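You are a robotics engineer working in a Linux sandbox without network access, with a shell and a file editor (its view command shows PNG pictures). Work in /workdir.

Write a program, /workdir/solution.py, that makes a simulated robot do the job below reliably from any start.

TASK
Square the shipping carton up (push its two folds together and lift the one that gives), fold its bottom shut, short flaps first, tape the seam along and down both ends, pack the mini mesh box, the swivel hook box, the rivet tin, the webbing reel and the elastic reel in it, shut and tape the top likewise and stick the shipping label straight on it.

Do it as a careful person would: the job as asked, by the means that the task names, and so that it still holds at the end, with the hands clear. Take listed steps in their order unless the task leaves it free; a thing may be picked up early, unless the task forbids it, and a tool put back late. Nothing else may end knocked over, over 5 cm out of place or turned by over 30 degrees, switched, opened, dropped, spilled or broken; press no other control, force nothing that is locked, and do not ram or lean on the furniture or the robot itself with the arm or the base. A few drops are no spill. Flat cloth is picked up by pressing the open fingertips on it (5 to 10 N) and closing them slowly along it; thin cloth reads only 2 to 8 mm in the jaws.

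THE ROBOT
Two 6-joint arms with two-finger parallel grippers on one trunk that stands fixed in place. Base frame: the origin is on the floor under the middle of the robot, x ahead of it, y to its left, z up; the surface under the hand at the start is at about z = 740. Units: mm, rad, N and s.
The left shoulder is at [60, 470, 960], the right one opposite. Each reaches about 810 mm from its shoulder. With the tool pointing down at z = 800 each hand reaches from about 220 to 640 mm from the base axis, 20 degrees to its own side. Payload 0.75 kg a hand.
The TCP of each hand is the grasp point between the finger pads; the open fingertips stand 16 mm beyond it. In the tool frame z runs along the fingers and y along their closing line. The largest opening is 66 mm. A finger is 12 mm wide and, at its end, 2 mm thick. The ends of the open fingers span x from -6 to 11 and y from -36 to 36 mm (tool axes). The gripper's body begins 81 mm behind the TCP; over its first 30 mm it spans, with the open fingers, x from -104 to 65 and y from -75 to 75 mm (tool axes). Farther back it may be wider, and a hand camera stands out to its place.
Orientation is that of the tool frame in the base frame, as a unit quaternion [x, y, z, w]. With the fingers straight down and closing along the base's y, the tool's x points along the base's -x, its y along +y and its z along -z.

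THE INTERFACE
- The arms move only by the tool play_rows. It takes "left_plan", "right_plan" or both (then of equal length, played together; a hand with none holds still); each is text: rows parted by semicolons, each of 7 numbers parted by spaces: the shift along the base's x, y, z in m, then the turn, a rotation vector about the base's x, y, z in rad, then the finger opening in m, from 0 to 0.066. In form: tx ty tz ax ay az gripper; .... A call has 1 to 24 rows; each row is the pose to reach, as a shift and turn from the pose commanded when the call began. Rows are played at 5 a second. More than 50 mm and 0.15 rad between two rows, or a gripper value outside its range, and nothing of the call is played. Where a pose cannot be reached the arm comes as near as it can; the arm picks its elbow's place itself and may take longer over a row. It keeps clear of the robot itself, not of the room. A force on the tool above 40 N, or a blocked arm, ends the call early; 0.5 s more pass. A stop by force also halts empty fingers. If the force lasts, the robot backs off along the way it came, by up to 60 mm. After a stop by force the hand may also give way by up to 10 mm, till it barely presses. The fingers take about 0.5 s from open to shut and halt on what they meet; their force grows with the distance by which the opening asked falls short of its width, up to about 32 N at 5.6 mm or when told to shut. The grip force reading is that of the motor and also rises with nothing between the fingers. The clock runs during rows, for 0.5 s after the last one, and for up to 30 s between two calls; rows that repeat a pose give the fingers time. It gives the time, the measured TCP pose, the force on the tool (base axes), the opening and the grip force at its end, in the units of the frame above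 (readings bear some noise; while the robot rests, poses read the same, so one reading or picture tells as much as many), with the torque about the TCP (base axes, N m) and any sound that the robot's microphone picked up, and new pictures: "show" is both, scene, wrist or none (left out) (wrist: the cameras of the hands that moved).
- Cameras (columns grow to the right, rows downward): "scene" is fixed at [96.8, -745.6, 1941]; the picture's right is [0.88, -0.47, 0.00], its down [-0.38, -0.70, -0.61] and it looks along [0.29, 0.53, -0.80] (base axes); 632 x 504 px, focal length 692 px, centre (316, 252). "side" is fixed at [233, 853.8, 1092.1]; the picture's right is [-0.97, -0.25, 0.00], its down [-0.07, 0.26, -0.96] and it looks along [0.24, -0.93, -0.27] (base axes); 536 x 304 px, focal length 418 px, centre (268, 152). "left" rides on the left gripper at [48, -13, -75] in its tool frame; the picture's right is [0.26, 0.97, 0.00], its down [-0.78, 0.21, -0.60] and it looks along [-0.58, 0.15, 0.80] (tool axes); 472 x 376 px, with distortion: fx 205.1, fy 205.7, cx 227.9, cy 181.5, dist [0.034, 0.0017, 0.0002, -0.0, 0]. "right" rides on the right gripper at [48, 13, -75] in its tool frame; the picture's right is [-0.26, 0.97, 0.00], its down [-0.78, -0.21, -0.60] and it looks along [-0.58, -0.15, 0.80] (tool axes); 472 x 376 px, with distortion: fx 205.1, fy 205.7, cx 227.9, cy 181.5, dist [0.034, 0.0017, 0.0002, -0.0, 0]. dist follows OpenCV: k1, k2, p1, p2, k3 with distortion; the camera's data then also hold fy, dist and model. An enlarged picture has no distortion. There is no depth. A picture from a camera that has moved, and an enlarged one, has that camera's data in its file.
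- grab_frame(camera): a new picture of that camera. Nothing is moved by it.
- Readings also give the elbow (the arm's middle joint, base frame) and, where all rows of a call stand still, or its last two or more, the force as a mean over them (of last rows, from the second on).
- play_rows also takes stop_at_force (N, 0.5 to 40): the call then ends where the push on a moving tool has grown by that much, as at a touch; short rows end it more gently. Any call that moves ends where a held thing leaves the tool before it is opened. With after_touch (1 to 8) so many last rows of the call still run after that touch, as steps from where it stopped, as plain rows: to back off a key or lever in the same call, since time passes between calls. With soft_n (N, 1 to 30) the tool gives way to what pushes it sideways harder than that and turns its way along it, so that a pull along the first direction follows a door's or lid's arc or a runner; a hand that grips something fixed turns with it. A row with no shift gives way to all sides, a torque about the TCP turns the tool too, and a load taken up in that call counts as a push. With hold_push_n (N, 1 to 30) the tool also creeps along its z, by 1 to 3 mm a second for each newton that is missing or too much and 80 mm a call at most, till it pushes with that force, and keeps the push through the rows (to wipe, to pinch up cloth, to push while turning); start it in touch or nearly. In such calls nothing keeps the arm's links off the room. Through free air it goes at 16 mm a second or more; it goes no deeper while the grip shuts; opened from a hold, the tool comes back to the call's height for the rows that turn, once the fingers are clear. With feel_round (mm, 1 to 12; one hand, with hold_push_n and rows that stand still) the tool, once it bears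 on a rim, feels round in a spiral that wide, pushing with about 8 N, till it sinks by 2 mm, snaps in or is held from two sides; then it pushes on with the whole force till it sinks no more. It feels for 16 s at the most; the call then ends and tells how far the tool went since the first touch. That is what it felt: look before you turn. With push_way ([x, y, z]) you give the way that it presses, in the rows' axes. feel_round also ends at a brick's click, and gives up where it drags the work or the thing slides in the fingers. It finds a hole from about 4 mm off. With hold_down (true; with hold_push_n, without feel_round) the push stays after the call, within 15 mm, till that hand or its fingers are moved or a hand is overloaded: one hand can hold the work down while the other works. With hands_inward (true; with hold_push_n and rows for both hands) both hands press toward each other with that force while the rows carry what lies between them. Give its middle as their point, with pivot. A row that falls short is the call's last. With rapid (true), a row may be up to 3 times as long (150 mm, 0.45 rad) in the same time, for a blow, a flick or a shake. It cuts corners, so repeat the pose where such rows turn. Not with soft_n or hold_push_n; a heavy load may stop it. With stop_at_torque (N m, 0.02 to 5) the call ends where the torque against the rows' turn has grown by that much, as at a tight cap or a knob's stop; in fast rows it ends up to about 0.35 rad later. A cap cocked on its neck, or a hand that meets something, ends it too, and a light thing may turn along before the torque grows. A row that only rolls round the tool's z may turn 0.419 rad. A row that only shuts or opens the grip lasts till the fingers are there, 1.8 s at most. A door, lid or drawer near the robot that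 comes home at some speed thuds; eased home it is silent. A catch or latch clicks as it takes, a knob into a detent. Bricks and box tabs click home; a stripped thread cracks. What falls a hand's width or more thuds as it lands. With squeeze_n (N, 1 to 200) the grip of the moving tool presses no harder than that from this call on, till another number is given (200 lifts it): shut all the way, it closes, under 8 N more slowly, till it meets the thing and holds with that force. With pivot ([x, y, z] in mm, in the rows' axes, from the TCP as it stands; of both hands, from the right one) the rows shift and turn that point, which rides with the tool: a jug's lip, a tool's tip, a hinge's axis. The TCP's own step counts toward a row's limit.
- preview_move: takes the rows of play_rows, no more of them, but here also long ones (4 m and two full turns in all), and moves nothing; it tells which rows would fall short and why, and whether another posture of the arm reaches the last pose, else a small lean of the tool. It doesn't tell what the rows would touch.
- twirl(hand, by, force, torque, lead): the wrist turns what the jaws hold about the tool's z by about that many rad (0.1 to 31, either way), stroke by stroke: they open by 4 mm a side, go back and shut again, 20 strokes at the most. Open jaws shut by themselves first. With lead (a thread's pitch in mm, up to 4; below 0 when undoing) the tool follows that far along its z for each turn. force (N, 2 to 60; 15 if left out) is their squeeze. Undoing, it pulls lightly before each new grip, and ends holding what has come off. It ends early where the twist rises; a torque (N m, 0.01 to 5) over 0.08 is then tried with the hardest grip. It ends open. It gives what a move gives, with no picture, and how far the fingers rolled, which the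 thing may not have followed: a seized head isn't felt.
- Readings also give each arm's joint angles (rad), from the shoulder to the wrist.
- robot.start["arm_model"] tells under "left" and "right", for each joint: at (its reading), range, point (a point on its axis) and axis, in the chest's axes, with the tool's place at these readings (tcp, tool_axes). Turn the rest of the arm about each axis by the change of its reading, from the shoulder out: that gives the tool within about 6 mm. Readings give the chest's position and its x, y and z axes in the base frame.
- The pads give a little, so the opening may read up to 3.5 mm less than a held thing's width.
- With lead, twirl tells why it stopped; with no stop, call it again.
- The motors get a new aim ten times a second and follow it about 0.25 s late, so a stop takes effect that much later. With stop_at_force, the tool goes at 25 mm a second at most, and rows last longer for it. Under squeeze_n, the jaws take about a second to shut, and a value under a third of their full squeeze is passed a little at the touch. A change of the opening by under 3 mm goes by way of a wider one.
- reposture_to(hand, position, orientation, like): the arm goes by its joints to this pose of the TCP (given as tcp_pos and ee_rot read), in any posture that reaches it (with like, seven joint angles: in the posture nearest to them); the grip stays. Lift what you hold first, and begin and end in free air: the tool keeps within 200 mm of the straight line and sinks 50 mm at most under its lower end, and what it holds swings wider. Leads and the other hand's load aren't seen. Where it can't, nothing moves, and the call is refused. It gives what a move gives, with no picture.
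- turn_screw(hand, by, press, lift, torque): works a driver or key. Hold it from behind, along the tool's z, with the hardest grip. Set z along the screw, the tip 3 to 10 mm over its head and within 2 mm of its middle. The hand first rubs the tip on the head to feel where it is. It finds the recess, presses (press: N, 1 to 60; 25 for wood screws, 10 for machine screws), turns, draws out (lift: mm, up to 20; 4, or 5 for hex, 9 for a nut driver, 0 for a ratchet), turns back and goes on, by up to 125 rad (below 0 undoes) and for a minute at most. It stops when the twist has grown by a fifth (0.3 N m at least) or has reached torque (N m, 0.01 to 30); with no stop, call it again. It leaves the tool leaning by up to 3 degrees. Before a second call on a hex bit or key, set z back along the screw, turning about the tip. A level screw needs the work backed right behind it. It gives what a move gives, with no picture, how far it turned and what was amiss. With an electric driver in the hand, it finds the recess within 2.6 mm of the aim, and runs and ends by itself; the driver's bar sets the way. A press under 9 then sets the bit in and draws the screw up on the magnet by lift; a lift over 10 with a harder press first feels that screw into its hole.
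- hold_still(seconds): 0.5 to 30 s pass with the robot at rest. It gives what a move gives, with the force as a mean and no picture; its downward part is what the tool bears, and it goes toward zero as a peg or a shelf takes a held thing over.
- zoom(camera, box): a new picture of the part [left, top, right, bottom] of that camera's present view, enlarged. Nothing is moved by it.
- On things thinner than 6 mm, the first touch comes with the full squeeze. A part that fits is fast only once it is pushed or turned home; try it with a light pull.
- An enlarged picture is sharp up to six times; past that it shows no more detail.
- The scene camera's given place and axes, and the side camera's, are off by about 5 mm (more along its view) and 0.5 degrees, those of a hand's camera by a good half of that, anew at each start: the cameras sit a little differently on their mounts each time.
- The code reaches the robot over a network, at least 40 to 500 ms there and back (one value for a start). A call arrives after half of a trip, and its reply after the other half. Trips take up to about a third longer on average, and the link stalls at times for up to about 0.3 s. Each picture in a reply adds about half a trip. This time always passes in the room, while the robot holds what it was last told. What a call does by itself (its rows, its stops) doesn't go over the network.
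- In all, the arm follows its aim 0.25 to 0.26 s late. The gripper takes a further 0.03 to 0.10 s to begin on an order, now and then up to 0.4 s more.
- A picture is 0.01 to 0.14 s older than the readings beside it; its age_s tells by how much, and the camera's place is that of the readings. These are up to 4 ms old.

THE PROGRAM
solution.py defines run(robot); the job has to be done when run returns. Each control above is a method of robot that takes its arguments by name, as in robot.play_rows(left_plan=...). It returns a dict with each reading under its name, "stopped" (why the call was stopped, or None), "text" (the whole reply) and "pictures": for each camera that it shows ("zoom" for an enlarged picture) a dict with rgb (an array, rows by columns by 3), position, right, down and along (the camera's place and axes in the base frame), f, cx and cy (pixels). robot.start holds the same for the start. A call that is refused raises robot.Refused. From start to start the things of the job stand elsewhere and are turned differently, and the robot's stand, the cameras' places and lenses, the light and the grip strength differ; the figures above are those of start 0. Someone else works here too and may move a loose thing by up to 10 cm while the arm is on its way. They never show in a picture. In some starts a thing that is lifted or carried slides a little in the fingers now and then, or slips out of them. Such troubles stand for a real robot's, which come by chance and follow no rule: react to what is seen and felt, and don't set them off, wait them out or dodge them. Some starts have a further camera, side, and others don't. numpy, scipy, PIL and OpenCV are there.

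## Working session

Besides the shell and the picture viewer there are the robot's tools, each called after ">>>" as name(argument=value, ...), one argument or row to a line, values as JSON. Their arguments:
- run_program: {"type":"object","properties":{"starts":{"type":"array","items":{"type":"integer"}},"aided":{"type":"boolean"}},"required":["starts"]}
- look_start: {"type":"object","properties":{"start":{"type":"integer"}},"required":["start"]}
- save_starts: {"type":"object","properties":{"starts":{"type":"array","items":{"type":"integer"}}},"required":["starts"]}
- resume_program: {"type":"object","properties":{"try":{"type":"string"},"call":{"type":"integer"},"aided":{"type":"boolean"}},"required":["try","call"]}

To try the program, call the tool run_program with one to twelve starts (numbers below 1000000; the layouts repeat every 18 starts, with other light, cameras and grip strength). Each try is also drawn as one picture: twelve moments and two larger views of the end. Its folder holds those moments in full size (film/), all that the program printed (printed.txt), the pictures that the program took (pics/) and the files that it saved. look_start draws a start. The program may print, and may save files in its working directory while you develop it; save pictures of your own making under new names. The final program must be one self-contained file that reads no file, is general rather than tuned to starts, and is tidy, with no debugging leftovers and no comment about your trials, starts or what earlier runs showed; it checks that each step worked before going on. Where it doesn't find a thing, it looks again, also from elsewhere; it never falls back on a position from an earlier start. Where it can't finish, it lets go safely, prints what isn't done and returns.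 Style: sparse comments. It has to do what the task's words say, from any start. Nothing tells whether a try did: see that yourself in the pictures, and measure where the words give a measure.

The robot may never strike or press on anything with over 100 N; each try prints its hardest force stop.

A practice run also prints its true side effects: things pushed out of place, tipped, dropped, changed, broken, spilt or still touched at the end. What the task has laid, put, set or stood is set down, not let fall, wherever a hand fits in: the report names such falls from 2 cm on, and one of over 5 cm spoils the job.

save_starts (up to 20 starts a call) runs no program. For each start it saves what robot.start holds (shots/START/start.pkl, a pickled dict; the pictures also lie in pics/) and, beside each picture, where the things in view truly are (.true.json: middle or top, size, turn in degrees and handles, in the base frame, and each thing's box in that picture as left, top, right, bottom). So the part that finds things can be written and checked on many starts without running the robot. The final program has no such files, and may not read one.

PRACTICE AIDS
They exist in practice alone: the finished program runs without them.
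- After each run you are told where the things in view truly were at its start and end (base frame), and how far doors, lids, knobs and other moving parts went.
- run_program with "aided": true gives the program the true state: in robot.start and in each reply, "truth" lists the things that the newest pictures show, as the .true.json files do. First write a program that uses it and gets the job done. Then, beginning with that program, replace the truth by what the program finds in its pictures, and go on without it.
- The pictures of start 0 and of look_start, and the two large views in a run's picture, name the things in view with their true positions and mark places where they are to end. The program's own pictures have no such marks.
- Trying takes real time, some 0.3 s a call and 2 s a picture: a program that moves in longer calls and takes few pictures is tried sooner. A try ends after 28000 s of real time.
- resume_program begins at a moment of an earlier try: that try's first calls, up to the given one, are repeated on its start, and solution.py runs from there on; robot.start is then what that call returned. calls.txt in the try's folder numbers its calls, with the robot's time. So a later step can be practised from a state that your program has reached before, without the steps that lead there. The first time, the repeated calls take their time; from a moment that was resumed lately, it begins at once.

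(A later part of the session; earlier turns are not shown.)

```bash
cd /workdir; cat src/c_shapes.py src/d_sight.py
```

```text
# ---------------------------------------------------------------- what the things look like

COLOURS = dict(white=((.1, 9), (-.1, .12), (-.1, .15)), blue=((-9, 9), (-9, -.1), (-9, -.2)),
               orange=((-9, 9), (.25, 9), (.05, 9)), dark=((-9, -.5), (-.2, .15), (-.2, .15)),
               grey=((-1, .2), (-.15, .06), (-.15, .06)), card=((-.5, .5), (.18, .35), (.23, .4)))
FAINT = 99


def cut(a, b, n):
    p = a + np.arange(n + 1)[:, None] / n * (b - a)
    return np.stack([p[:-1], p[1:]], 1)


def line(*points, gap=15):
    """The way through these points, cut into short edges."""
    return np.vstack([cut(a, b, 1 + int(norm(b - a) / gap)) for a, b in itertools.pairwise(np.array(points, float))])


def oblong(length, width, z, gap=15, trim=2):
    x, y = length / 2, width / 2
    return np.vstack([line([trim - x, s * y, z], [x - trim, s * y, z], gap=gap) for s in (1, -1)] +
                     [line([s * x, trim - y, z], [s * x, y - trim, z], gap=gap) for s in (1, -1)])


def circle(r, z, x=0, y=0, n=16):
    a = np.linspace(0, 2 * np.pi, n + 1)
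    return line(*np.c_[x + r * 1.013 * np.cos(a), y + r * 1.013 * np.sin(a), z + 0 * a], gap=99)


class Shape:
    """Edges, panels that hide them, spots of a known colour, and how far the edges may be off (mm)."""

    def __init__(self, edges, spots={}, panels=(), slack=.6):
        self.edges, self.panels = np.vstack(edges), panels
        self.slack = np.concatenate([s + np.zeros(len(e)) for e, s in zip(edges, slack if isinstance(slack, list) else
                                                                          itertools.repeat(slack))])
        self.spots = {colour: np.reshape(P, (-1, 3)) for colour, P in spots.items()}

    def moved(self, T):
        return Shape([apply(T, self.edges)], {colour: apply(T, P) for colour, P in self.spots.items()},
                     [(apply(T, p), T[:3, :3] @ a, T[:3, :3] @ b) for p, a, b in self.panels], self.slack)


def steady(shape):
    return lambda: shape


def merged(shapes):
    spots = {}
    for shape in shapes:
        for colour, P in shape.spots.items():
            spots.setdefault(colour, []).extend(P)
    return Shape([shape.edges for shape in shapes], spots, slack=[shape.slack for shape in shapes])


def carton(shear, left, near, right, far, below):
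    """The carton on end, from the middle between its upper short creases. The flaps' angles count inward."""
    side = np.array([np.sin(shear), np.cos(shear), 0])
    corners = [a * 120 * X + b * 85 * side for a, b in ((-1, 1), (-1, -1), (1, -1), (1, 1), (-1, 1))]
    edges, slack, panels = [], [], []
    for i, upper in enumerate((left, near, right, far)):
        along = unit(corners[i + 1] - corners[i])
        out, half = np.cross(along, Z), 46 + 4 * (i % 2)
        a, b = corners[i] + 2 * out - 46 * Z, corners[i + 1] + 2 * out - 46 * Z
        panels.append((a - half * Z, b - a, 2 * half * Z))
        edges.append(cut(a + out - 3 * along - 44 * Z, a + out - 3 * along + 44 * Z, 4))
        slack.append(2)
        for s, angle in ((1, upper), (-1, below)):
            p, q = a + s * half * Z + 2 * along, b + s * half * Z - 2 * along
            flap = 85 * (s * np.cos(angle) * Z - np.sin(angle) * out)
            panels.append((p, q - p, flap))
            edges += [cut(p + flap, q + flap, 8), cut(p, p + flap, 3), cut(q, q + flap, 3), cut(p, q, 8)]
            slack += [2, 2, 2, 2 if abs(angle) > .4 else FAINT]
    return Shape(edges, panels=panels, slack=slack)


def tube(angle):
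    """The carton lying on a long wall, from that wall's middle."""
    return carton(np.pi / 2 - angle, 0, 0, 0, 0, 0).moved(
        pose([85 * np.cos(angle), -46, 4 + 85 * np.sin(angle)], Rx(np.pi / 2)))


def flat_carton():
    edges = [line([-121, -128, 7], [-121, 128, 7], gap=25), line([291, -130, 12], [291, 130, 12], gap=25)]
    for s in (1, -1):
        edges += [line([-115, s * 132, 8], [42, s * 132, 14], gap=25), line([55, s * 136, 14], [285, s * 136, 14], gap=25)]
        edges += [line([u, s * 52, 14], [u, s * 128, 14], gap=20) for u in (46, 50.5)]
    return Shape(edges, dict(card=lattice([-105, -120, 12], [275, 120, 12], 100)[::2]), slack=1.5)


KIT = {'mini mesh box': (0, 90), 'swivel hook box': (-45, 5), 'rivet tin': (57, 5), 'webbing reel': (-50, -82),
       'elastic reel': (50, -82)}
SHAPES = {
    'flat carton': steady(flat_carton()), 'tube': tube, 'carton': carton,
    'mini mesh box': steady(Shape([oblong(150, 52, 36)], dict(blue=oblong(140, 44, 36, 40).mean(1)))),
    'swivel hook box': steady(Shape([oblong(75, 48, 26)], dict(white=oblong(63, 38, 26, 25).mean(1)))),
    'rivet tin': steady(Shape([circle(26, 24)], dict(orange=circle(16, 24, n=6)[:, 0]))),
    'webbing reel': steady(Shape([circle(28, 30)], dict(white=circle(21, 30, n=8)[:, 0]))),
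    'elastic reel': steady(Shape([circle(26, 42)], dict(white=circle(19, 42, n=8)[:, 0]))),
    'tray': steady(Shape([oblong(220, 270, 12, 30, 15)], dict(grey=oblong(200, 250, 4, 80).mean(1)), slack=2)),
    'fingers': steady(Shape([line(*np.multiply(ends, [1, s, 1]), gap=6) for s in (1, -1) for ends in (
        ([-.4, 33.2, 16], [7.4, 33.2, 16]), ([-2, 33.3, 14], [-11.3, 35.6, -16]), ([8.9, 36.4, 14], [15.5, 47.3, -16]))], slack=.1)),
    'label': steady(Shape([oblong(114, 76, 0)], dict(white=oblong(106, 68, 0, 30).mean(1)), slack=1)),
    'gun': steady(Shape([circle(53.8, 25, -106.8, 58.5, 20), circle(37, 25, -106.8, 58.5), circle(12.3, 25, n=8),
                         line([-285, 24, 16], [-175, 24, 16], gap=25), line([-285, 43, 16], [-175, 43, 16], gap=25)],
                        dict(blue=[[-107, 35, 25], [-107, 82, 25], [-200, 33, 17], [-240, 33, 17], [-280, 33, 17]],
                             orange=circle(46, 25, -106.8, 58.5, 8)[:, 0], dark=[0, 0, 25]), slack=[.6, .6, 1, 3, 3])),
}
SHAPES['kit'] = steady(merged([SHAPES['tray']()] + [SHAPES[n]().moved(pose([*p, 4])) for n, p in KIT.items()]))
HANDLE = pose([-205, 35, 0])
SHAPES['held gun'] = steady(SHAPES['gun']().moved(inv(HANDLE)))
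SWEEPS = {'tube': [(6, rad(np.arange(30, 130, 2)))],
          'carton': [(6, rad(np.arange(-14, 15, 2)))] + [(i, rad(np.arange(-60, 98, 3))) for i in (8, 10, 7, 9)],
          'held gun': [(4, rad(np.arange(-20, 21))), (5, rad(np.arange(-10, 11))), (0, np.arange(-24, 25, 2)),
                       (4, rad(np.arange(-20, 21)))]}


# ---------------------------------------------------------------- sight

def sample(image, uv):
    points = uv.reshape(-1, 2).astype(np.float32)
    padded = np.pad(points, ((0, 512 - len(points) % 512), (0, 0))).reshape(-1, 512, 2)
    return cv2.remap(image, padded, None, cv2.INTER_LINEAR).reshape(-1, *image.shape[2:])[:len(points)].reshape(
        *uv.shape[:-1], *image.shape[2:])


def blur(image, sigma):
    return cv2.GaussianBlur(image, (0, 0), sigma)


def nudge(v):
    return pose(v[:3], rot(v[3:6]))


class View:
    """A picture with its edges and colours, and the part of it that the arms leave free."""

    def __init__(self, camera, picture, q=None):
        self.camera, self.q, self.pose, self.rgb = camera, q, camera_pose(picture), picture['rgb']
        self.f = np.array([picture['f'], picture.get('fy', picture['f'])])
        self.centre = np.array([picture['cx'], picture['cy']]) - .5
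        self.bend = picture.get('dist', [0, 0])[:2]
        self.free = np.ones(self.rgb.shape[:2], np.uint8)
        mixed = blur(self.rgb.astype(np.float32), .7) @ np.float32([[.3, 1, 0], [.5, -1, 1], [.2, 0, -1]])
        light = np.percentile(mixed[..., 0], 75)
        self.tones = np.dstack([np.log((mixed[..., 0] + 4) / light), mixed[..., 1:] / (mixed[..., :1] + 10)])
        scale = np.float32([1, 2, 2]) / (blur(mixed[..., 0], 12)[..., None] + .5 * light)
        self.gx, self.gy = [cv2.Sobel(mixed, -1, *d, scale=1 / 8) * scale for d in ((1, 0), (0, 1))]
        self.maps = {}

    def project(self, C, P):
        d = (P - C[:3, 3]) @ C[:3, :3]
        x = d[..., :2] / np.maximum(d[..., 2:], 1)
        r = np.minimum((x * x).sum(-1, keepdims=True), 4)
        return np.clip(x * (1 + r * (self.bend[0] + r * self.bend[1])) * self.f + self.centre, -5e3, 5e3)

    def cover(self, C, P, pad):
        P = P[(P - C[:3, 3]) @ C[:3, 2] > 5]
        if len(P):
            hull = cv2.convexHull(self.project(C, P).astype(np.int32))
            width = 2 * pad * self.f[0] / max(np.median((P - C[:3, 3]) @ C[:3, 2]), 30)
            cv2.fillConvexPoly(self.free, hull, 0)
            cv2.polylines(self.free, [hull], True, 0, int(min(width, 200)) + 3)

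    def look_up(self, maps, uv, layer=0):
        high = np.array(self.free.shape[::-1]) - 1
        u, v = np.moveaxis(np.clip(uv + .5, 0, high).astype(np.int32), -1, 0)
        return maps[layer, v, u]

    def masked(self, image):
        return np.pad((image * self.free)[1:-1, 1:-1], 1)

    def edge_maps(self, reach):
        """For eight directions, how much each pixel speaks for an edge within this many pixels."""
        if not self.maps.get(0):
            across = [norm(self.gx * np.float32(np.cos(a)) + self.gy * np.float32(np.sin(a)), axis=2)
                      for a in np.arange(8) * np.pi / 8]
            pure = [np.maximum(across[i] - .8 * across[i - 4], 0) for i in range(8)]
            self.maps[0] = [s * s / (s * s + .03 ** 2) * self.free for s in pure]
        if reach not in self.maps:
            disc = cv2.getStructuringElement(cv2.MORPH_ELLIPSE, (2 * reach - 1,) * 2)
            near = [blur(cv2.dilate(s, disc), .4 + .4 * reach) for s in self.maps[0]]
            self.maps[reach] = np.array([self.masked(s - .2 - .5 * blur(s, 12)) for s in near])
        return self.maps[reach]

    def colour_map(self, colour):
        if colour not in self.maps:
            low, high = np.float32(COLOURS[colour]).T
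            miss = np.maximum(np.maximum(low - self.tones, self.tones - high), 0) / np.float32([.15, .05, .05])
            self.maps[colour] = self.masked(blur(np.exp(-.5 * (miss * miss).sum(2)), 1) - .5)[None]
        return self.maps[colour]

    def visible(self, C, shape):
        """Which of the shape's edges none of its own panels hides."""
        rays = shape.edges.mean(1) - C[:3, 3]
        clear = (rays @ C[:3, 2] > 30) & (shape.slack < FAINT)
        for corner, a, b in shape.panels:
            u, v, w = (rays @ inv(np.array([a, b, np.cross(a, b)]))).T
            u0, v0, w0 = (C[:3, 3] - corner) @ inv(np.array([a, b, np.cross(a, b)]))
            t = -w0 / np.where(w == 0, 1e-12, w)
            inside = np.maximum(np.abs(u0 + t * u - .5), np.abs(v0 + t * v - .5)) < .5
            clear &= ~(inside & (t > 0) & ((1 - t) * norm(rays, axis=1) > 8))
        return clear

    def measure(self, C, edges, reach):
        """For each edge, the nearest line in the picture within reach (pixels): its normal, a point and its strength."""
        ends = self.project(C, edges)
        along = ends[:, 1] - ends[:, 0]
        length = norm(along, axis=1) + 1e-6
        normal = along[:, ::-1] * [-1, 1] / length[:, None]
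        offsets = np.arange(-reach - 2, reach + 2.01, .5)
        uv = (ends[:, 0, None, None] + np.linspace(.1, .9, 7)[:, None, None] * along[:, None, None]
              + offsets[:, None] * normal[:, None, None])
        n = normal[:, None, None, None].astype(np.float32)
        profile = norm((sample(self.gx, uv) * n[..., 0] + sample(self.gy, uv) * n[..., 1]).mean(1), axis=2)
        peak = np.pad((profile[:, 1:-1] >= profile[:, 2:]) & (profile[:, 1:-1] >= profile[:, :-2]), ((0, 0), (1, 1)))
        worth = peak * profile / (profile + .08) * np.exp(-.5 * (offsets / reach) ** 2)
        best = worth.argmax(1)
        strength = (profile * peak)[np.arange(len(best)), best]
        mass = np.maximum(profile - .65 * strength[:, None], 0) * (np.abs(offsets - offsets[best, None]) < 1.6) + 1e-9
        points = ends.mean(1) + (mass @ offsets / mass.sum(1))[:, None] * normal
        free = self.look_up(self.masked(1)[None], ends).all(1) & (length > 1.5)
        return normal, points, strength, free


class Belief:
    """A Gaussian over named blocks of numbers."""

    def __init__(self):
        self.x, self.P, self.at = np.zeros(0), np.zeros((0, 0)), {}

    def __getitem__(self, name):
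        return self.x[self.at[name]]

    def put(self, name, mean, spread):
        if name not in self.at:
            self.at[name] = len(self.x) + np.arange(len(spread))
            self.x, self.P = np.pad(self.x, (0, len(spread))), np.pad(self.P, (0, len(spread)))
        i = self.at[name]
        self.x[i], self.P[i], self.P[:, i] = mean, 0, 0
        self.P[i, i] = np.square(spread) + 1e-8


class Eyes(Arms):
    """Finds things by their edges, and with them the errors of the joints' readings and of the cameras' mounts."""

    def __init__(self, robot):
        self.belief, self.base = Belief(), {}
        self.fixed = [c for c in ('scene', 'side') if c in robot.start['pictures']]
        for h in SIDE:
            self.belief.put(h + ' joints', 0, rad([.7, .7, .8, 1.8, 1.8, 1.8, 0, .12, .15, .5, .5, 0]))
            self.belief.put(h, 0, [2, 2, 3.5, *rad([.2] * 3)])
        for camera in self.fixed:
            self.belief.put(camera, 0, [4, 4, 7, *rad([.4] * 3)])
        super().__init__(robot)

    def error(self, h, q):
        offset, softness = self.belief[h + ' joints'].reshape(2, 6)
        return offset + softness * gravity(h, q)

    def expect(self, name, T, spread, extra=()):
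        """Begins a thing anew, about this pose; spread: its shifts, its turns and its further numbers."""
        self.base[name] = T
        self.belief.put(name, np.r_[np.zeros(6), extra], np.r_[spread[:3], rad(spread[3:])])

    def place(self, name, v=None):
        return self.base[name] @ nudge(self.belief[name] if v is None else v)

    def shape(self, name, v=None):
        v = self.belief[name] if v is None else v
        return SHAPES[name](*v[6:]).moved(self.place(name, v))

    def eye(self, view, jitter=np.zeros(6)):
        C = view.pose @ nudge(self.belief[view.camera] + jitter)
        if view.q is None:
            return C
        return fk(view.camera, view.q + self.error(view.camera, view.q)) @ inv(fk(view.camera, view.q)) @ C

    def view(self, camera, picture=None):
        if picture is None:
            picture = self.robot.grab_frame(camera=camera)['pictures'][camera]
        view = View(camera, picture, self.reading(camera) if camera in SIDE else None)
        C = self.eye(view)
        for h in SIDE:
            elbow, wrist, T = links(h, self.q(h))
            for s in (1, -1):
                view.cover(C, apply(T, (FINGER + Y * self.width(h) / 2) * [1, s, 1]), 3 if h == camera else 8)
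            if h != camera:
                for part in PALM_PARTS:
                    view.cover(C, apply(T, part), 10)
                for a, b in itertools.pairwise([shoulder(h) - 100 * Z, shoulder(h), elbow, wrist]):
                    view.cover(C, np.linspace(a, b, 9), 50)
        return view

    def rate(self, name, views, v, moves, step):
        """How well the thing fits the views after each of these moves on the table (x, y, turn)."""
        shape, middle = self.shape(name, v), self.place(name, v)[:3, 3]
        turns = Rotation.from_rotvec(moves[:, 2:] * Z).as_matrix().astype(np.float32)
        total = np.zeros(len(moves))
        for view in views:
            C = self.eye(view)
            edges, count = shape.edges[view.visible(C, shape)][::1 + (step > 8)], len(shape.edges) / (1 + (step > 8))
            reach = int(np.clip(.6 * step * view.f[0] / norm(middle - C[:3, 3]) + .5, 1, 8))
            for i in np.array_split(np.arange(len(moves)), len(moves) // 4000 + 1):
                def seen(P):
                    return view.project(C, (P - middle) @ turns[i].transpose(0, 2, 1) + middle + moves[i, None] * [1, 1, 0])
                a, b = seen(edges[:, 0]), seen(edges[:, 1])
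                layer = np.round(np.arctan2(b[..., 0] - a[..., 0], a[..., 1] - b[..., 1]) * 8 / np.pi).astype(int) % 8
                total[i] += view.look_up(view.edge_maps(reach), (a + b) / 2, layer).sum(1) / count
                for colour, P in shape.spots.items():
                    total[i] += view.look_up(view.colour_map(colour), seen(P)).mean(1) / len(shape.spots)
        return total

    def search(self, name, views, span, turn, bias=lambda places: 0):
        """The thing's numbers where it fits best, within span (mm) and turn (degrees) of where it is expected."""
        v, place = self.belief[name], self.place(name)
        radius = norm(self.shape(name).edges[..., :2] - place[:2, 3], axis=2).mean()
        step = np.clip((span * span * max(rad(turn) * radius, 20)) ** (1 / 3) / 14, 3, 14)
        ranges = np.array([span, span, rad(turn)])
        cell = np.array([1, 1, 1 / radius]) * (ranges > 0)
        moves = np.array(list(itertools.product(*[np.linspace(-r, r, 1 + 2 * int(r / (step * c + 1e-9) + .7))
                                                  for r, c in zip(ranges, cell)])))
        while True:
            worth = self.rate(name, views, v, moves, step) + bias(place[:2, 3] + moves[:, :2])
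            moves = moves[np.argsort(-worth)[:int(12 * step)]]
            if step < 2.5:
                break
            step /= 2
            moves = np.unique((moves[:, None] + lattice([-1] * 3, [1] * 3, 2) * cell * step).reshape(-1, 3).round(4), axis=0)
        T = inv(self.base[name]) @ pose(place[:3, 3] + moves[0] * [1, 1, 0], Rz(moves[0, 2]) @ place[:3, :3])
        return np.r_[T[:3, 3], rotvec(T), v[6:]]

    def scan(self, name, views, v, index, values):
        """The thing's numbers with the value for one of them that fits best."""
        trials = [np.where(np.arange(len(v)) == index, value, v) for value in values]
        return max(trials, key=lambda w: self.rate(name, views, w, np.zeros((1, 3)), 4)[0])

    def slopes(self, blocks, function):
        """The indices of these blocks' numbers and the function's slope along each."""
        index, x, now = np.concatenate([self.belief.at[b] for b in blocks]), self.belief.x, function()
        index, slopes = index[self.belief.P[index, index] > 2e-8], []
        for i in index:
            x[i] += 1e-5
            slopes.append((function() - now) / 1e-5)
            x[i] -= 1e-5
        return index, np.array(slopes).reshape(-1, *now.shape)

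    def fit(self, names, views, starts={}, reaches=(5, 3.5, 2.5, 1.5, 1.5)):
        """Corrects the belief by the things' edges; gives for each thing the share of them that was found."""
        belief = self.belief
        prior, firm = belief.x.copy(), inv(belief.P)
        for reach in reaches:
            shapes = {name: self.shape(name) for name in names}
            bends = {name: self.slopes([name], lambda: self.shape(name).edges.mean(1)) for name in names}
            rows = []
            for k, view in enumerate(views):
                C = self.eye(view, belief[k])
                index, sways = self.slopes([k, view.camera] + [view.camera + ' joints'] * (view.q is not None),
                                           lambda: self.eye(view, belief[k]) @ inv(C))
                for name, shape in shapes.items():
                    guess = self.shape(name, starts[view, name]) if (view, name) in starts else shape
                    normal, points, strength, use = view.measure(C, guess.edges, reach)
                    use &= view.visible(C, guess)
                    P = shape.edges.mean(1)
                    at = view.project(C, P)
                    slope = np.stack([((view.project(C, P + e) - at) * normal).sum(1) for e in np.eye(3)], 1)
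                    J = np.zeros((len(P), len(prior)))
                    J[:, index] = -np.einsum('kij,nj,ni->nk', sways[:, :3], np.c_[P, np.ones(len(P))], slope)
                    J[:, bends[name][0]] = np.einsum('kni,ni->nk', bends[name][1], slope)
                    noise = np.hypot(.5, shape.slack * norm(slope, axis=1))
                    table = np.c_[((points - at) * normal).sum(1), noise, strength, np.full(len(P), names.index(name)), J]
                    rows.append(table[use])
            rows, starts = np.vstack(rows), {}
            (miss, noise, strength, owner), J = rows[:, :4].T, rows[:, 4:]
            trust = weight = strength ** 2 / (strength ** 2 + .025 ** 2) / (2 * noise) ** 2
            for _ in range(5):
                H = firm + J.T @ (J * weight[:, None])
                change = np.linalg.solve(H, J.T @ (weight * miss) + firm @ (prior - belief.x))
                left = np.abs(miss - J @ change)
                weight = trust / (1 + (left / np.maximum(noise, reach / 3)) ** 2)
            belief.x += change
        belief.P = inv(H)
        good = (left < 1.5 * noise) & (strength > .015)
        return {name: good[owner == i].sum() / ((owner == i).sum() + 2) for i, name in enumerate(names)}

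    def attempt(self, names, views, least=.5, **options):
        """A fit that counts only where enough of the edges were found."""
        self.loosen(views)
        before = self.belief.x.copy(), self.belief.P.copy()
        shares = self.fit(names, views, **options)
        change = self.belief.x - before[0]
        if np.median(list(shares.values())) >= least and change @ np.linalg.solve(before[1], change) < 70:
            return shares
        self.belief.x, self.belief.P = before

    def loosen(self, views):
        for k, view in enumerate(views):
            self.belief.put(k, 0, np.array([.7, .7, .7, *rad([.15] * 3)]) * (view.q is not None))

    def sight_fingers(self, h, picture):
        """Takes the camera's seat on the hand from where the open fingers show."""
        view = View(h, picture)
        view.pose = self.mount[h]
        self.expect('fingers', np.eye(4), [0] * 6)
        return self.attempt(['fingers'], [view], .78, starts={(view, 'fingers'): self.search('fingers', [view], 9, 0)},
                            reaches=(8, 6, 4, 3, 2, 1.5, 1.5))

    def locate(self, name, views, span, turn, least=.5):
        """Searches the thing in each view by itself and fits it."""
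        return self.attempt([name], views, least, starts={(v, name): self.search(name, [v], span, turn) for v in views})
```

```bash
cd /workdir; cat src/e_find.py src/g_tape.py src/h_pack.py src/z_run.py
```

```text
# ---------------------------------------------------------------- finding things

LOOSE = [30, 30, 0, 0, 0, 10]
LOOKS = [(0, 70, 400, 0), (-55, 55, 350, 30), (55, 55, 350, -30), (0, 50, 450, 0)]


class Finder(Eyes):
    """Chooses where to look from, and keeps the things found as obstacles."""

    def look(self, h, target, *how):
        T = self.viewpoint(h, target, *how)
        self.swing(h, T)
        self.go(h, T, 66, hold=1)
        return self.view(h)

    def park(self, h):
        self.swing(h, pose([350, 340 * SIDE[h], 1010], frame(-Z, Y)))

    def middle(self, name):
        return self.shape(name).edges.mean((0, 1))

    def mind(self, name):
        T = self.place(name)
        P = apply(inv(T), self.shape(name).edges.reshape(-1, 3))
        low, high = np.r_[P.min(0)[:2], TABLE - T[2, 3]], P.max(0)
        self.obstacles[name] = T @ pose((low + high) / 2), (high - low) / 2 + (23 if name == 'label' else 3)

    def find(self, name, views, span=130, turn=45, spread=LOOSE, least=.5, bias=lambda places: 0):
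        """Takes the thing's place anew from these views, within span (mm) and turn (degrees) of the last."""
        T, extra = self.place(name), self.belief[name][6:]
        spread = [*spread, *[8] * len(extra)]
        self.expect(name, T, spread, extra)
        v = self.search(name, views, span, turn, bias) if span else self.belief[name]
        for index, values in SWEEPS.get(name, ()):
            v = self.scan(name, views, v, index, values)
        self.expect(name, self.place(name, v), spread, v[6:])
        if self.attempt([name], views, least):
            if span:
                self.mind(name)
            return True
        self.expect(name, T, spread, extra)
        return False

    def seek(self, name, h, looks=LOOKS, **options):
        """Finds the thing, looking from one place after another."""
        for how in looks:
            if self.find(name, [self.look(h, self.middle(name), *how)], **options):
                return
        raise Failed('the %s is not to be seen' % name)

    def discover(self, name, h, guess, span, turn, closeups):
        """Finds a thing for the first time, and trusts it once other views agree."""
        for how in [(-10 * SIDE[h], 70, 440, 0), *LOOKS[1:]]:
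            self.expect(name, guess, LOOSE)
            if self.find(name, [self.look(h, guess[:3, 3], *how)], span, turn):
                agreed = [self.locate(name, [self.look(hand, self.middle(name), *near)], 40, 8) for hand, near in closeups]
                if 2 * sum(map(bool, agreed)) >= len(agreed):
                    return self.mind(name)
        raise Failed('the %s is not to be seen' % name)

    def approach(self, name, paths, **options):
        """Brings the open hands to the first poses of paths(the thing's pose), and makes sure that it is still there."""
        for _ in range(4):
            before, ways = self.place(name), paths(self.place(name))
            for h, way in ways.items():
                self.swing(h, way[0], way[1:])
            self.move(**{h: way[0] for h, way in ways.items()}, **{'g' + h[0]: 66 for h in ways}, hold=1)
            if not self.find(name, [self.view(h) for h in ways], **options):
                self.seek(name, next(iter(ways)), **options)
            elif np.all(np.array(apart(before, self.place(name))) < [15, .15]):
                return paths(self.place(name))
        raise Failed('the %s does not stay in its place' % name)

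    def feel(self, poses, depth=7):
        """Lowers the hands onto what lies at these poses; gives how much higher it is."""
        self.move(**{h: up(T, 12) for h, T in poses.items()}, step=15)
        self.settle(**{h: up(T, 12) for h, T in poses.items()})
        self.move(**{h: up(T, -depth) for h, T in poses.items()}, step=6, press=poses)
        return {h: self.lag(h)[2] - depth for h in poses}

    # ------------------------------------------------------------ taping

    def seal(self):
        K = self.shut_long()
        self.fetch_gun(K)
        self.stroke(K)
        self.move(left=[up(self.tcp('left'), 20), shift(beside(K, 75), 70 * K[:3, 1])], fl=0)
        self.lay_gun(K)
        K, flaps = self.see_carton()
        for h, s in SIDE.items():
            self.look(h, apply(K, [-122 * s, 0, -20]), -35 + 50 * (1 - s), 35, 250, 0)

    def fetch_gun(self, K):
        """Takes the lying gun by its handle, lets it swivel in a light grip, and stands it up on its roller."""
        def path(G, side):
            return ([shift(up(G @ handle(0), 120), 90 * G[:3, 0])] + [tipped(G, a, 0) @ handle(a) for a in range(0, 41, 10)]
                    + [T @ handle(40) for T in airway(G, K, side)])

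        def paths(G):
            options = [(G @ HANDLE @ pose(R=Rz(rad(a))) @ inv(HANDLE), side) for a in (0, -3, 3, -6, 6, -9, 9) for side in (1, -1)]
            self.gun_rest = max(options, key=lambda option: min(comfort('right', path(*option)), .04))
            return dict(right=path(*self.gun_rest))

        for _ in range(3):
            way = self.approach('gun', paths)['right']
            self.move(right=up(way[1], 45), gr=60)
            self.settle(right=up(way[1], 45))
            self.move(right=way[1], step=15)
            self.settle(right=way[1])
            self.move(gr=0, hold=6, squeeze_n=7, press=SIDE)
            if 14 < self.width('right') < 30:
                break
            self.move(gr=60, hold=3, squeeze_n=200)
            self.move(right=up(way[1], 100))
        else:
            raise Failed('the tape gun cannot be gripped')
        del self.obstacles['gun']
        self.carry('right', 2.5, (0, 0, 10))
        self.move(right=way[2:6], step=15, turn=.08)
        self.move(gr=0, hold=3, squeeze_n=200)
        self.move(right=way[6:8], step=15, turn=.08)
        self.hold_gun(handle(36, -212))
        self.move(right=way[8:], step=20, turn=.1)
        self.see_gun()

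    def hold_gun(self, H):
        self.gun = H
        self.carry('right', 3.7, apply(inv(H), [-115, 48, 0]), inv(H)[:3, 3])

    def see_gun(self):
        """Takes the gun's seat in the hand anew."""
        self.expect('held gun', self.tcp('right') @ inv(self.gun) @ HANDLE, [0] * 6)
        if self.find('held gun', [self.view('right')], 0, spread=[8, 3, 4, 3, 5, 4], least=.4):
            self.hold_gun(HANDLE @ inv(self.place('held gun')) @ self.tcp('right'))

    def stroke(self, K):
        """Rolls the tape up the far end, along the seam and down the near end, and cuts it there."""
        def roll(*stops, push=None, step=8, **options):
            force = np.zeros(3) if push is None else K[:3, :3] @ push
            if push is not None:
                options.update(hold_push_n=float(norm(force)), push_way=unit(force).tolist())
            self.go('right', [gun_at(K, *stop) @ self.gun for stop in stops], force=force, step=step, turn=.06, **options)
            self.see_gun()

        roll((200, -15, 5), (165, -35, 0), step=20)
        roll((150, -42, 0), (138, -42, 0))
        roll((136, -42, 0), push=-5 * X, hold=5)
        roll((136, -8, 0), push=-5 * X, step=3)
        roll((137, 30, 0), (108, 32, 0), (108, 20, 0))
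        roll((108, 17, 0), push=-5 * Z, hold=5)
        roll((75, 17, 0), (50, 17, 0), push=-5 * Z)
        self.move(left=up(self.tcp('left'), 25), fl=0, step=15)
        self.move(left=[shift(up(self.tcp('left'), 10), 55 * K[:3, 1]), beside(K, 35)])
        self.move(left=beside(K, 8), step=10)
        self.move(fl=-10 * Z, hold=6, hold_push_n=8, push_way=[0, 0, -1], hold_down=True)
        roll((0, 17, 10), (-55, 17, 25), push=-5 * Z)
        roll((-108, 17, 40), push=-5 * Z)
        roll((-108, 24, 38), (-140, 19, 40), (-142, -15, 48))
        roll((-136, -15, 48), push=4 * X, hold=5)
        roll((-136, -48, 48), push=4 * X)
        roll((-136, -52, 38), (-139, -52, 28), push=4 * X)
        roll((-160, -50, 28), (-175, -10, 22), (-165, 45, 15), step=15)

    def lay_gun(self, K):
        (G, side), H = self.gun_rest, self.gun
        angle = deg(np.arctan2(H[0, 2], -H[2, 2]))
        way = [gun_at(K, u, z, 15) for u, z in ((-140, 55), (60, 55), (230, 40))]
        way += [up(T, 15) for T in airway(G, K, side)[-2::-1]] + [tipped(G, angle, 0, 12)]
        self.move(right=[T @ H for T in way], step=30)
        self.settle(right=way[-1] @ H)
        self.carry('right', 2.5, (0, 0, 10))
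        self.move(right=tipped(G, angle, 0, -2) @ H, step=6, press=SIDE)
        self.move(gr=0, hold=3, squeeze_n=7, press=SIDE)
        self.move(right=[tipped(G, a, 0) @ pose(H[:3, 3], handle(a)[:3, :3]) for a in np.linspace(angle, 0, 5)], step=12, turn=.08,
                  press=SIDE)
        self.carry('right')
        self.move(gr=60, hold=3, squeeze_n=200)
        self.move(right=up(self.goal['right'], 90))
        self.expect('gun', G, LOOSE)
        self.mind('gun')
        self.seek('gun', 'right')

    # ------------------------------------------------------------ packing

    def pack(self):
        T = self.place('kit')
        del self.obstacles['kit']
        self.expect('tray', T, LOOSE)
        self.mind('tray')
        for name, p in KIT.items():
            self.expect(name, T @ pose([*p, 4]), LOOSE)
            self.mind(name)
        self.park('right')
        for name in PACKING:
            self.pick(name)
            self.put(name)
        self.see_carton()

    def pick(self, name):
        width, height, depth, tilt = PACKING[name][:4]
        others = [box for n, box in self.obstacles.items() if n in KIT and n != name]
        fingers = np.vstack([(FINGER + 33 * Y) * [1, s, 1] for s in (1, -1)])

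        def paths(T):
            p = apply(T, [0, 0, height - depth])
            home = np.arctan2(*(shoulder('left') - p)[1::-1])
            turns = heading(T) + np.linspace(0, 2 * np.pi, 2 if 'box' in name else 16, endpoint=False)
            G = max([within_reach(p, turn, tilt) for turn in turns if np.cos(turn - home) > -.01],
                    key=lambda G: min([8] + [clearance(apply(G, fingers), box) for box in others]) + G[:2, 0] @ unit(shoulder('left') - p)[:2])
            return dict(left=[within_reach(p + 110 * Z, heading(G), tilt), G, within_reach(p + 190 * Z, heading(G), tilt)])

        def bias(places, expected=self.place(name)[:2, 3]):
            taken = sum(norm(places - T[:2, 3], axis=1) < 35 for T, half in others)
            return .1 * (norm(places - expected, axis=1) < 15) - taken

        for _ in range(4):
            _, G, high = self.approach(name, paths, turn=90 * ('box' in name), bias=bias,
                                       spread=[30, 30, 1.5, 0, 0, 10 * ('box' in name)])['left']
            self.move(left=back(G, 45))
            self.settle(left=back(G, 45))
            self.move(left=G, step=15)
            self.settle(left=G)
            self.move(gl=0, hold=4, squeeze_n=20, press=SIDE)
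            if abs(self.width('left') - width + 1) < 4:
                del self.obstacles[name]
                self.carry('left', shape=apply(inv(G), self.shape(name).edges[:, 0] - height * Z))
                self.move(left=[back(G, 50), high])
                return
            self.move(gl=66, hold=3)
            self.move(left=back(G, 70))
        raise Failed('the %s cannot be gripped' % name)

    def put(self, name):
        K, (width, height, depth, tilt, u, v, floor) = self.place('carton'), PACKING[name]

        def at(u, v, z):
            return within_reach(apply(K, [u, v, z - K[2, 3]]), heading(K) + np.pi / 2, tilt)

        low = floor + height - depth
        self.swing('left', at(-5, v, 970), [at(u, v, low)])
        self.move(left=[at(-5, v, 935), at(u / 2, v, 860), at(u, v, low + 14)], step=18)
        self.settle(left=at(u, v, low + 14))
        self.move(fl=-2 * Z, hold=7, hold_push_n=2, push_way=[0, 0, -1])
        self.move(gl=min(66, width + 12), fl=0, hold=3, squeeze_n=200)
        self.carry('left')
        self.move(left=back(self.goal['left'], depth + 14), step=12)
        if u:
            self.move(left=at(-.6 * u, v, floor + height + 14), gl=0, hold=2)
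            self.move(left=[at(-.6 * u, v, floor + 10), at(.77 * u, v, floor + 10)], step=10)
            self.move(gl=66, hold=3)
            self.move(left=at(.4 * u, v, floor + 50), step=15)
        self.move(left=[at(0, v, 860), at(-5, v, 960)])
        self.move(gl=66, hold=1)
        self.view('left')

    def return_tray(self):
        if apart(self.place('tray'), self.home['kit'])[0] < 15:
            return
        rim = oblong(220, 270, 6).mean(1)
        goal = next(T for T in (shift(self.home['kit'], y * Y) for y in range(0, 200, 5))
                    if clearance(apply(T, rim), self.obstacles['carton']) > 4)
        for _ in range(3):
            self.slide('tray', goal)
            if np.all(np.array(apart(self.place('tray'), goal)) < [15, .2]):
                return
        raise Failed('the tray is not back in its place')

    # ------------------------------------------------------------ labelling

    def label(self):
        K = self.place('carton')
        S = K @ pose([-10, -42, 4], Rz(np.pi))

        def laying(angle, skew, z=0):
            return pinch(S @ pose([106 * (1 - np.cos(rad(angle))), 0, 106 * np.sin(rad(angle)) + z]), 8, skew)

        def pressing(x, z):
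            return S @ touch([x, 0, z], Z, lean(30, 180), -Y)

        skew = self.take_label(lambda skew: [laying(49, skew, 40), laying(49, skew), laying(4, skew)])
        self.swing('right', laying(49, skew, 40), [laying(49, skew), laying(4, skew)])
        self.look('left', apply(S, [0, 0, 70]), -50, 50, 260, 0)
        self.settle(right=laying(49, skew, 15))
        self.move(right=[laying(angle, skew) for angle in (49, 35, 20, 10, 4)], step=8)
        self.swing('left', pressing(20, 70), [pressing(20, 0)])
        self.move(left=pressing(20, 10), gl=44)
        self.move(fl=-6 * Z, hold=8, hold_push_n=5, push_way=[0, 0, -1], hold_down=True)
        self.move(right=laying(4, skew, 4), gr=10, hold=3)
        free = shift(laying(4, skew, 6), -30 * S[:3, 0])
        self.move(right=free, step=6)
        self.carry('right')
        self.move(right=[shift(free, 45 * Z - 60 * K[:3, 1]), shift(free, [-95, -200, 95])])
        for x in (-45, -15, 48):
            self.move(left=up(self.tcp('left'), 18), fl=0)
            self.move(left=[pressing(x, 22), pressing(x, 7)])
            self.move(fl=-6 * Z, hold=6, hold_push_n=5, push_way=[0, 0, -1])
        self.move(left=up(self.tcp('left'), 90), fl=0)
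        self.obstacles['feeder'] = self.obstacles['label']
        self.expect('label', S, LOOSE)
        self.seek('label', 'right', span=40)

    def take_label(self, later):
        """Pinches the label's free end; gives the angle at which the hand holds it."""
        def path(L, skew):
            T = up(pinch(L, 16, skew), -3)
            return [up(back(T, 60), 80), back(T, 40), T] + [shift(T, x * L[:3, 0] + z * Z) for x, z in ((-5, 20), (10, 55), (20, 130))]

        def worth(skew):
            way = path(self.place('label'), skew)
            room = min(clearance(apply(T, PALM), self.obstacles['gun']) for T in way)
            return min(comfort('right', way), comfort('right', later(skew)), .2) + min(room - 6, 0) / 50 - abs(skew) / 1000

        self.seek('label', 'right', [(10, 50, 260, 0), *LOOKS])
        skew = max(range(-45, 46, 5), key=worth)
        way = path(self.place('label'), skew)
        self.swing('right', way[0], way[1:])
        self.move(right=way[1], gr=30)
        self.settle(right=way[1])
        self.move(right=way[2], step=10)
        self.settle(right=way[2])
        self.move(gr=0, hold=5, press=SIDE)
        self.move(right=way[3:], step=8)
        self.carry('right', shape=apply(inv(pinch(np.eye(4), 16, skew)) @ pose(-41 * X, Ry(rad(49))),
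                                        lattice([0, -38, 0], [100, 38, 0])))
        return skew


def run(robot):
    job = Job(robot)
    steps = job.steps()
    for i, (what, step) in enumerate(steps):
        try:
            step()
        except (Failed, robot.Refused) as trouble:
            print('Stopped: %s. Not done: %s.' % (trouble, ', '.join(name for name, _ in steps[i:])))
            return
```

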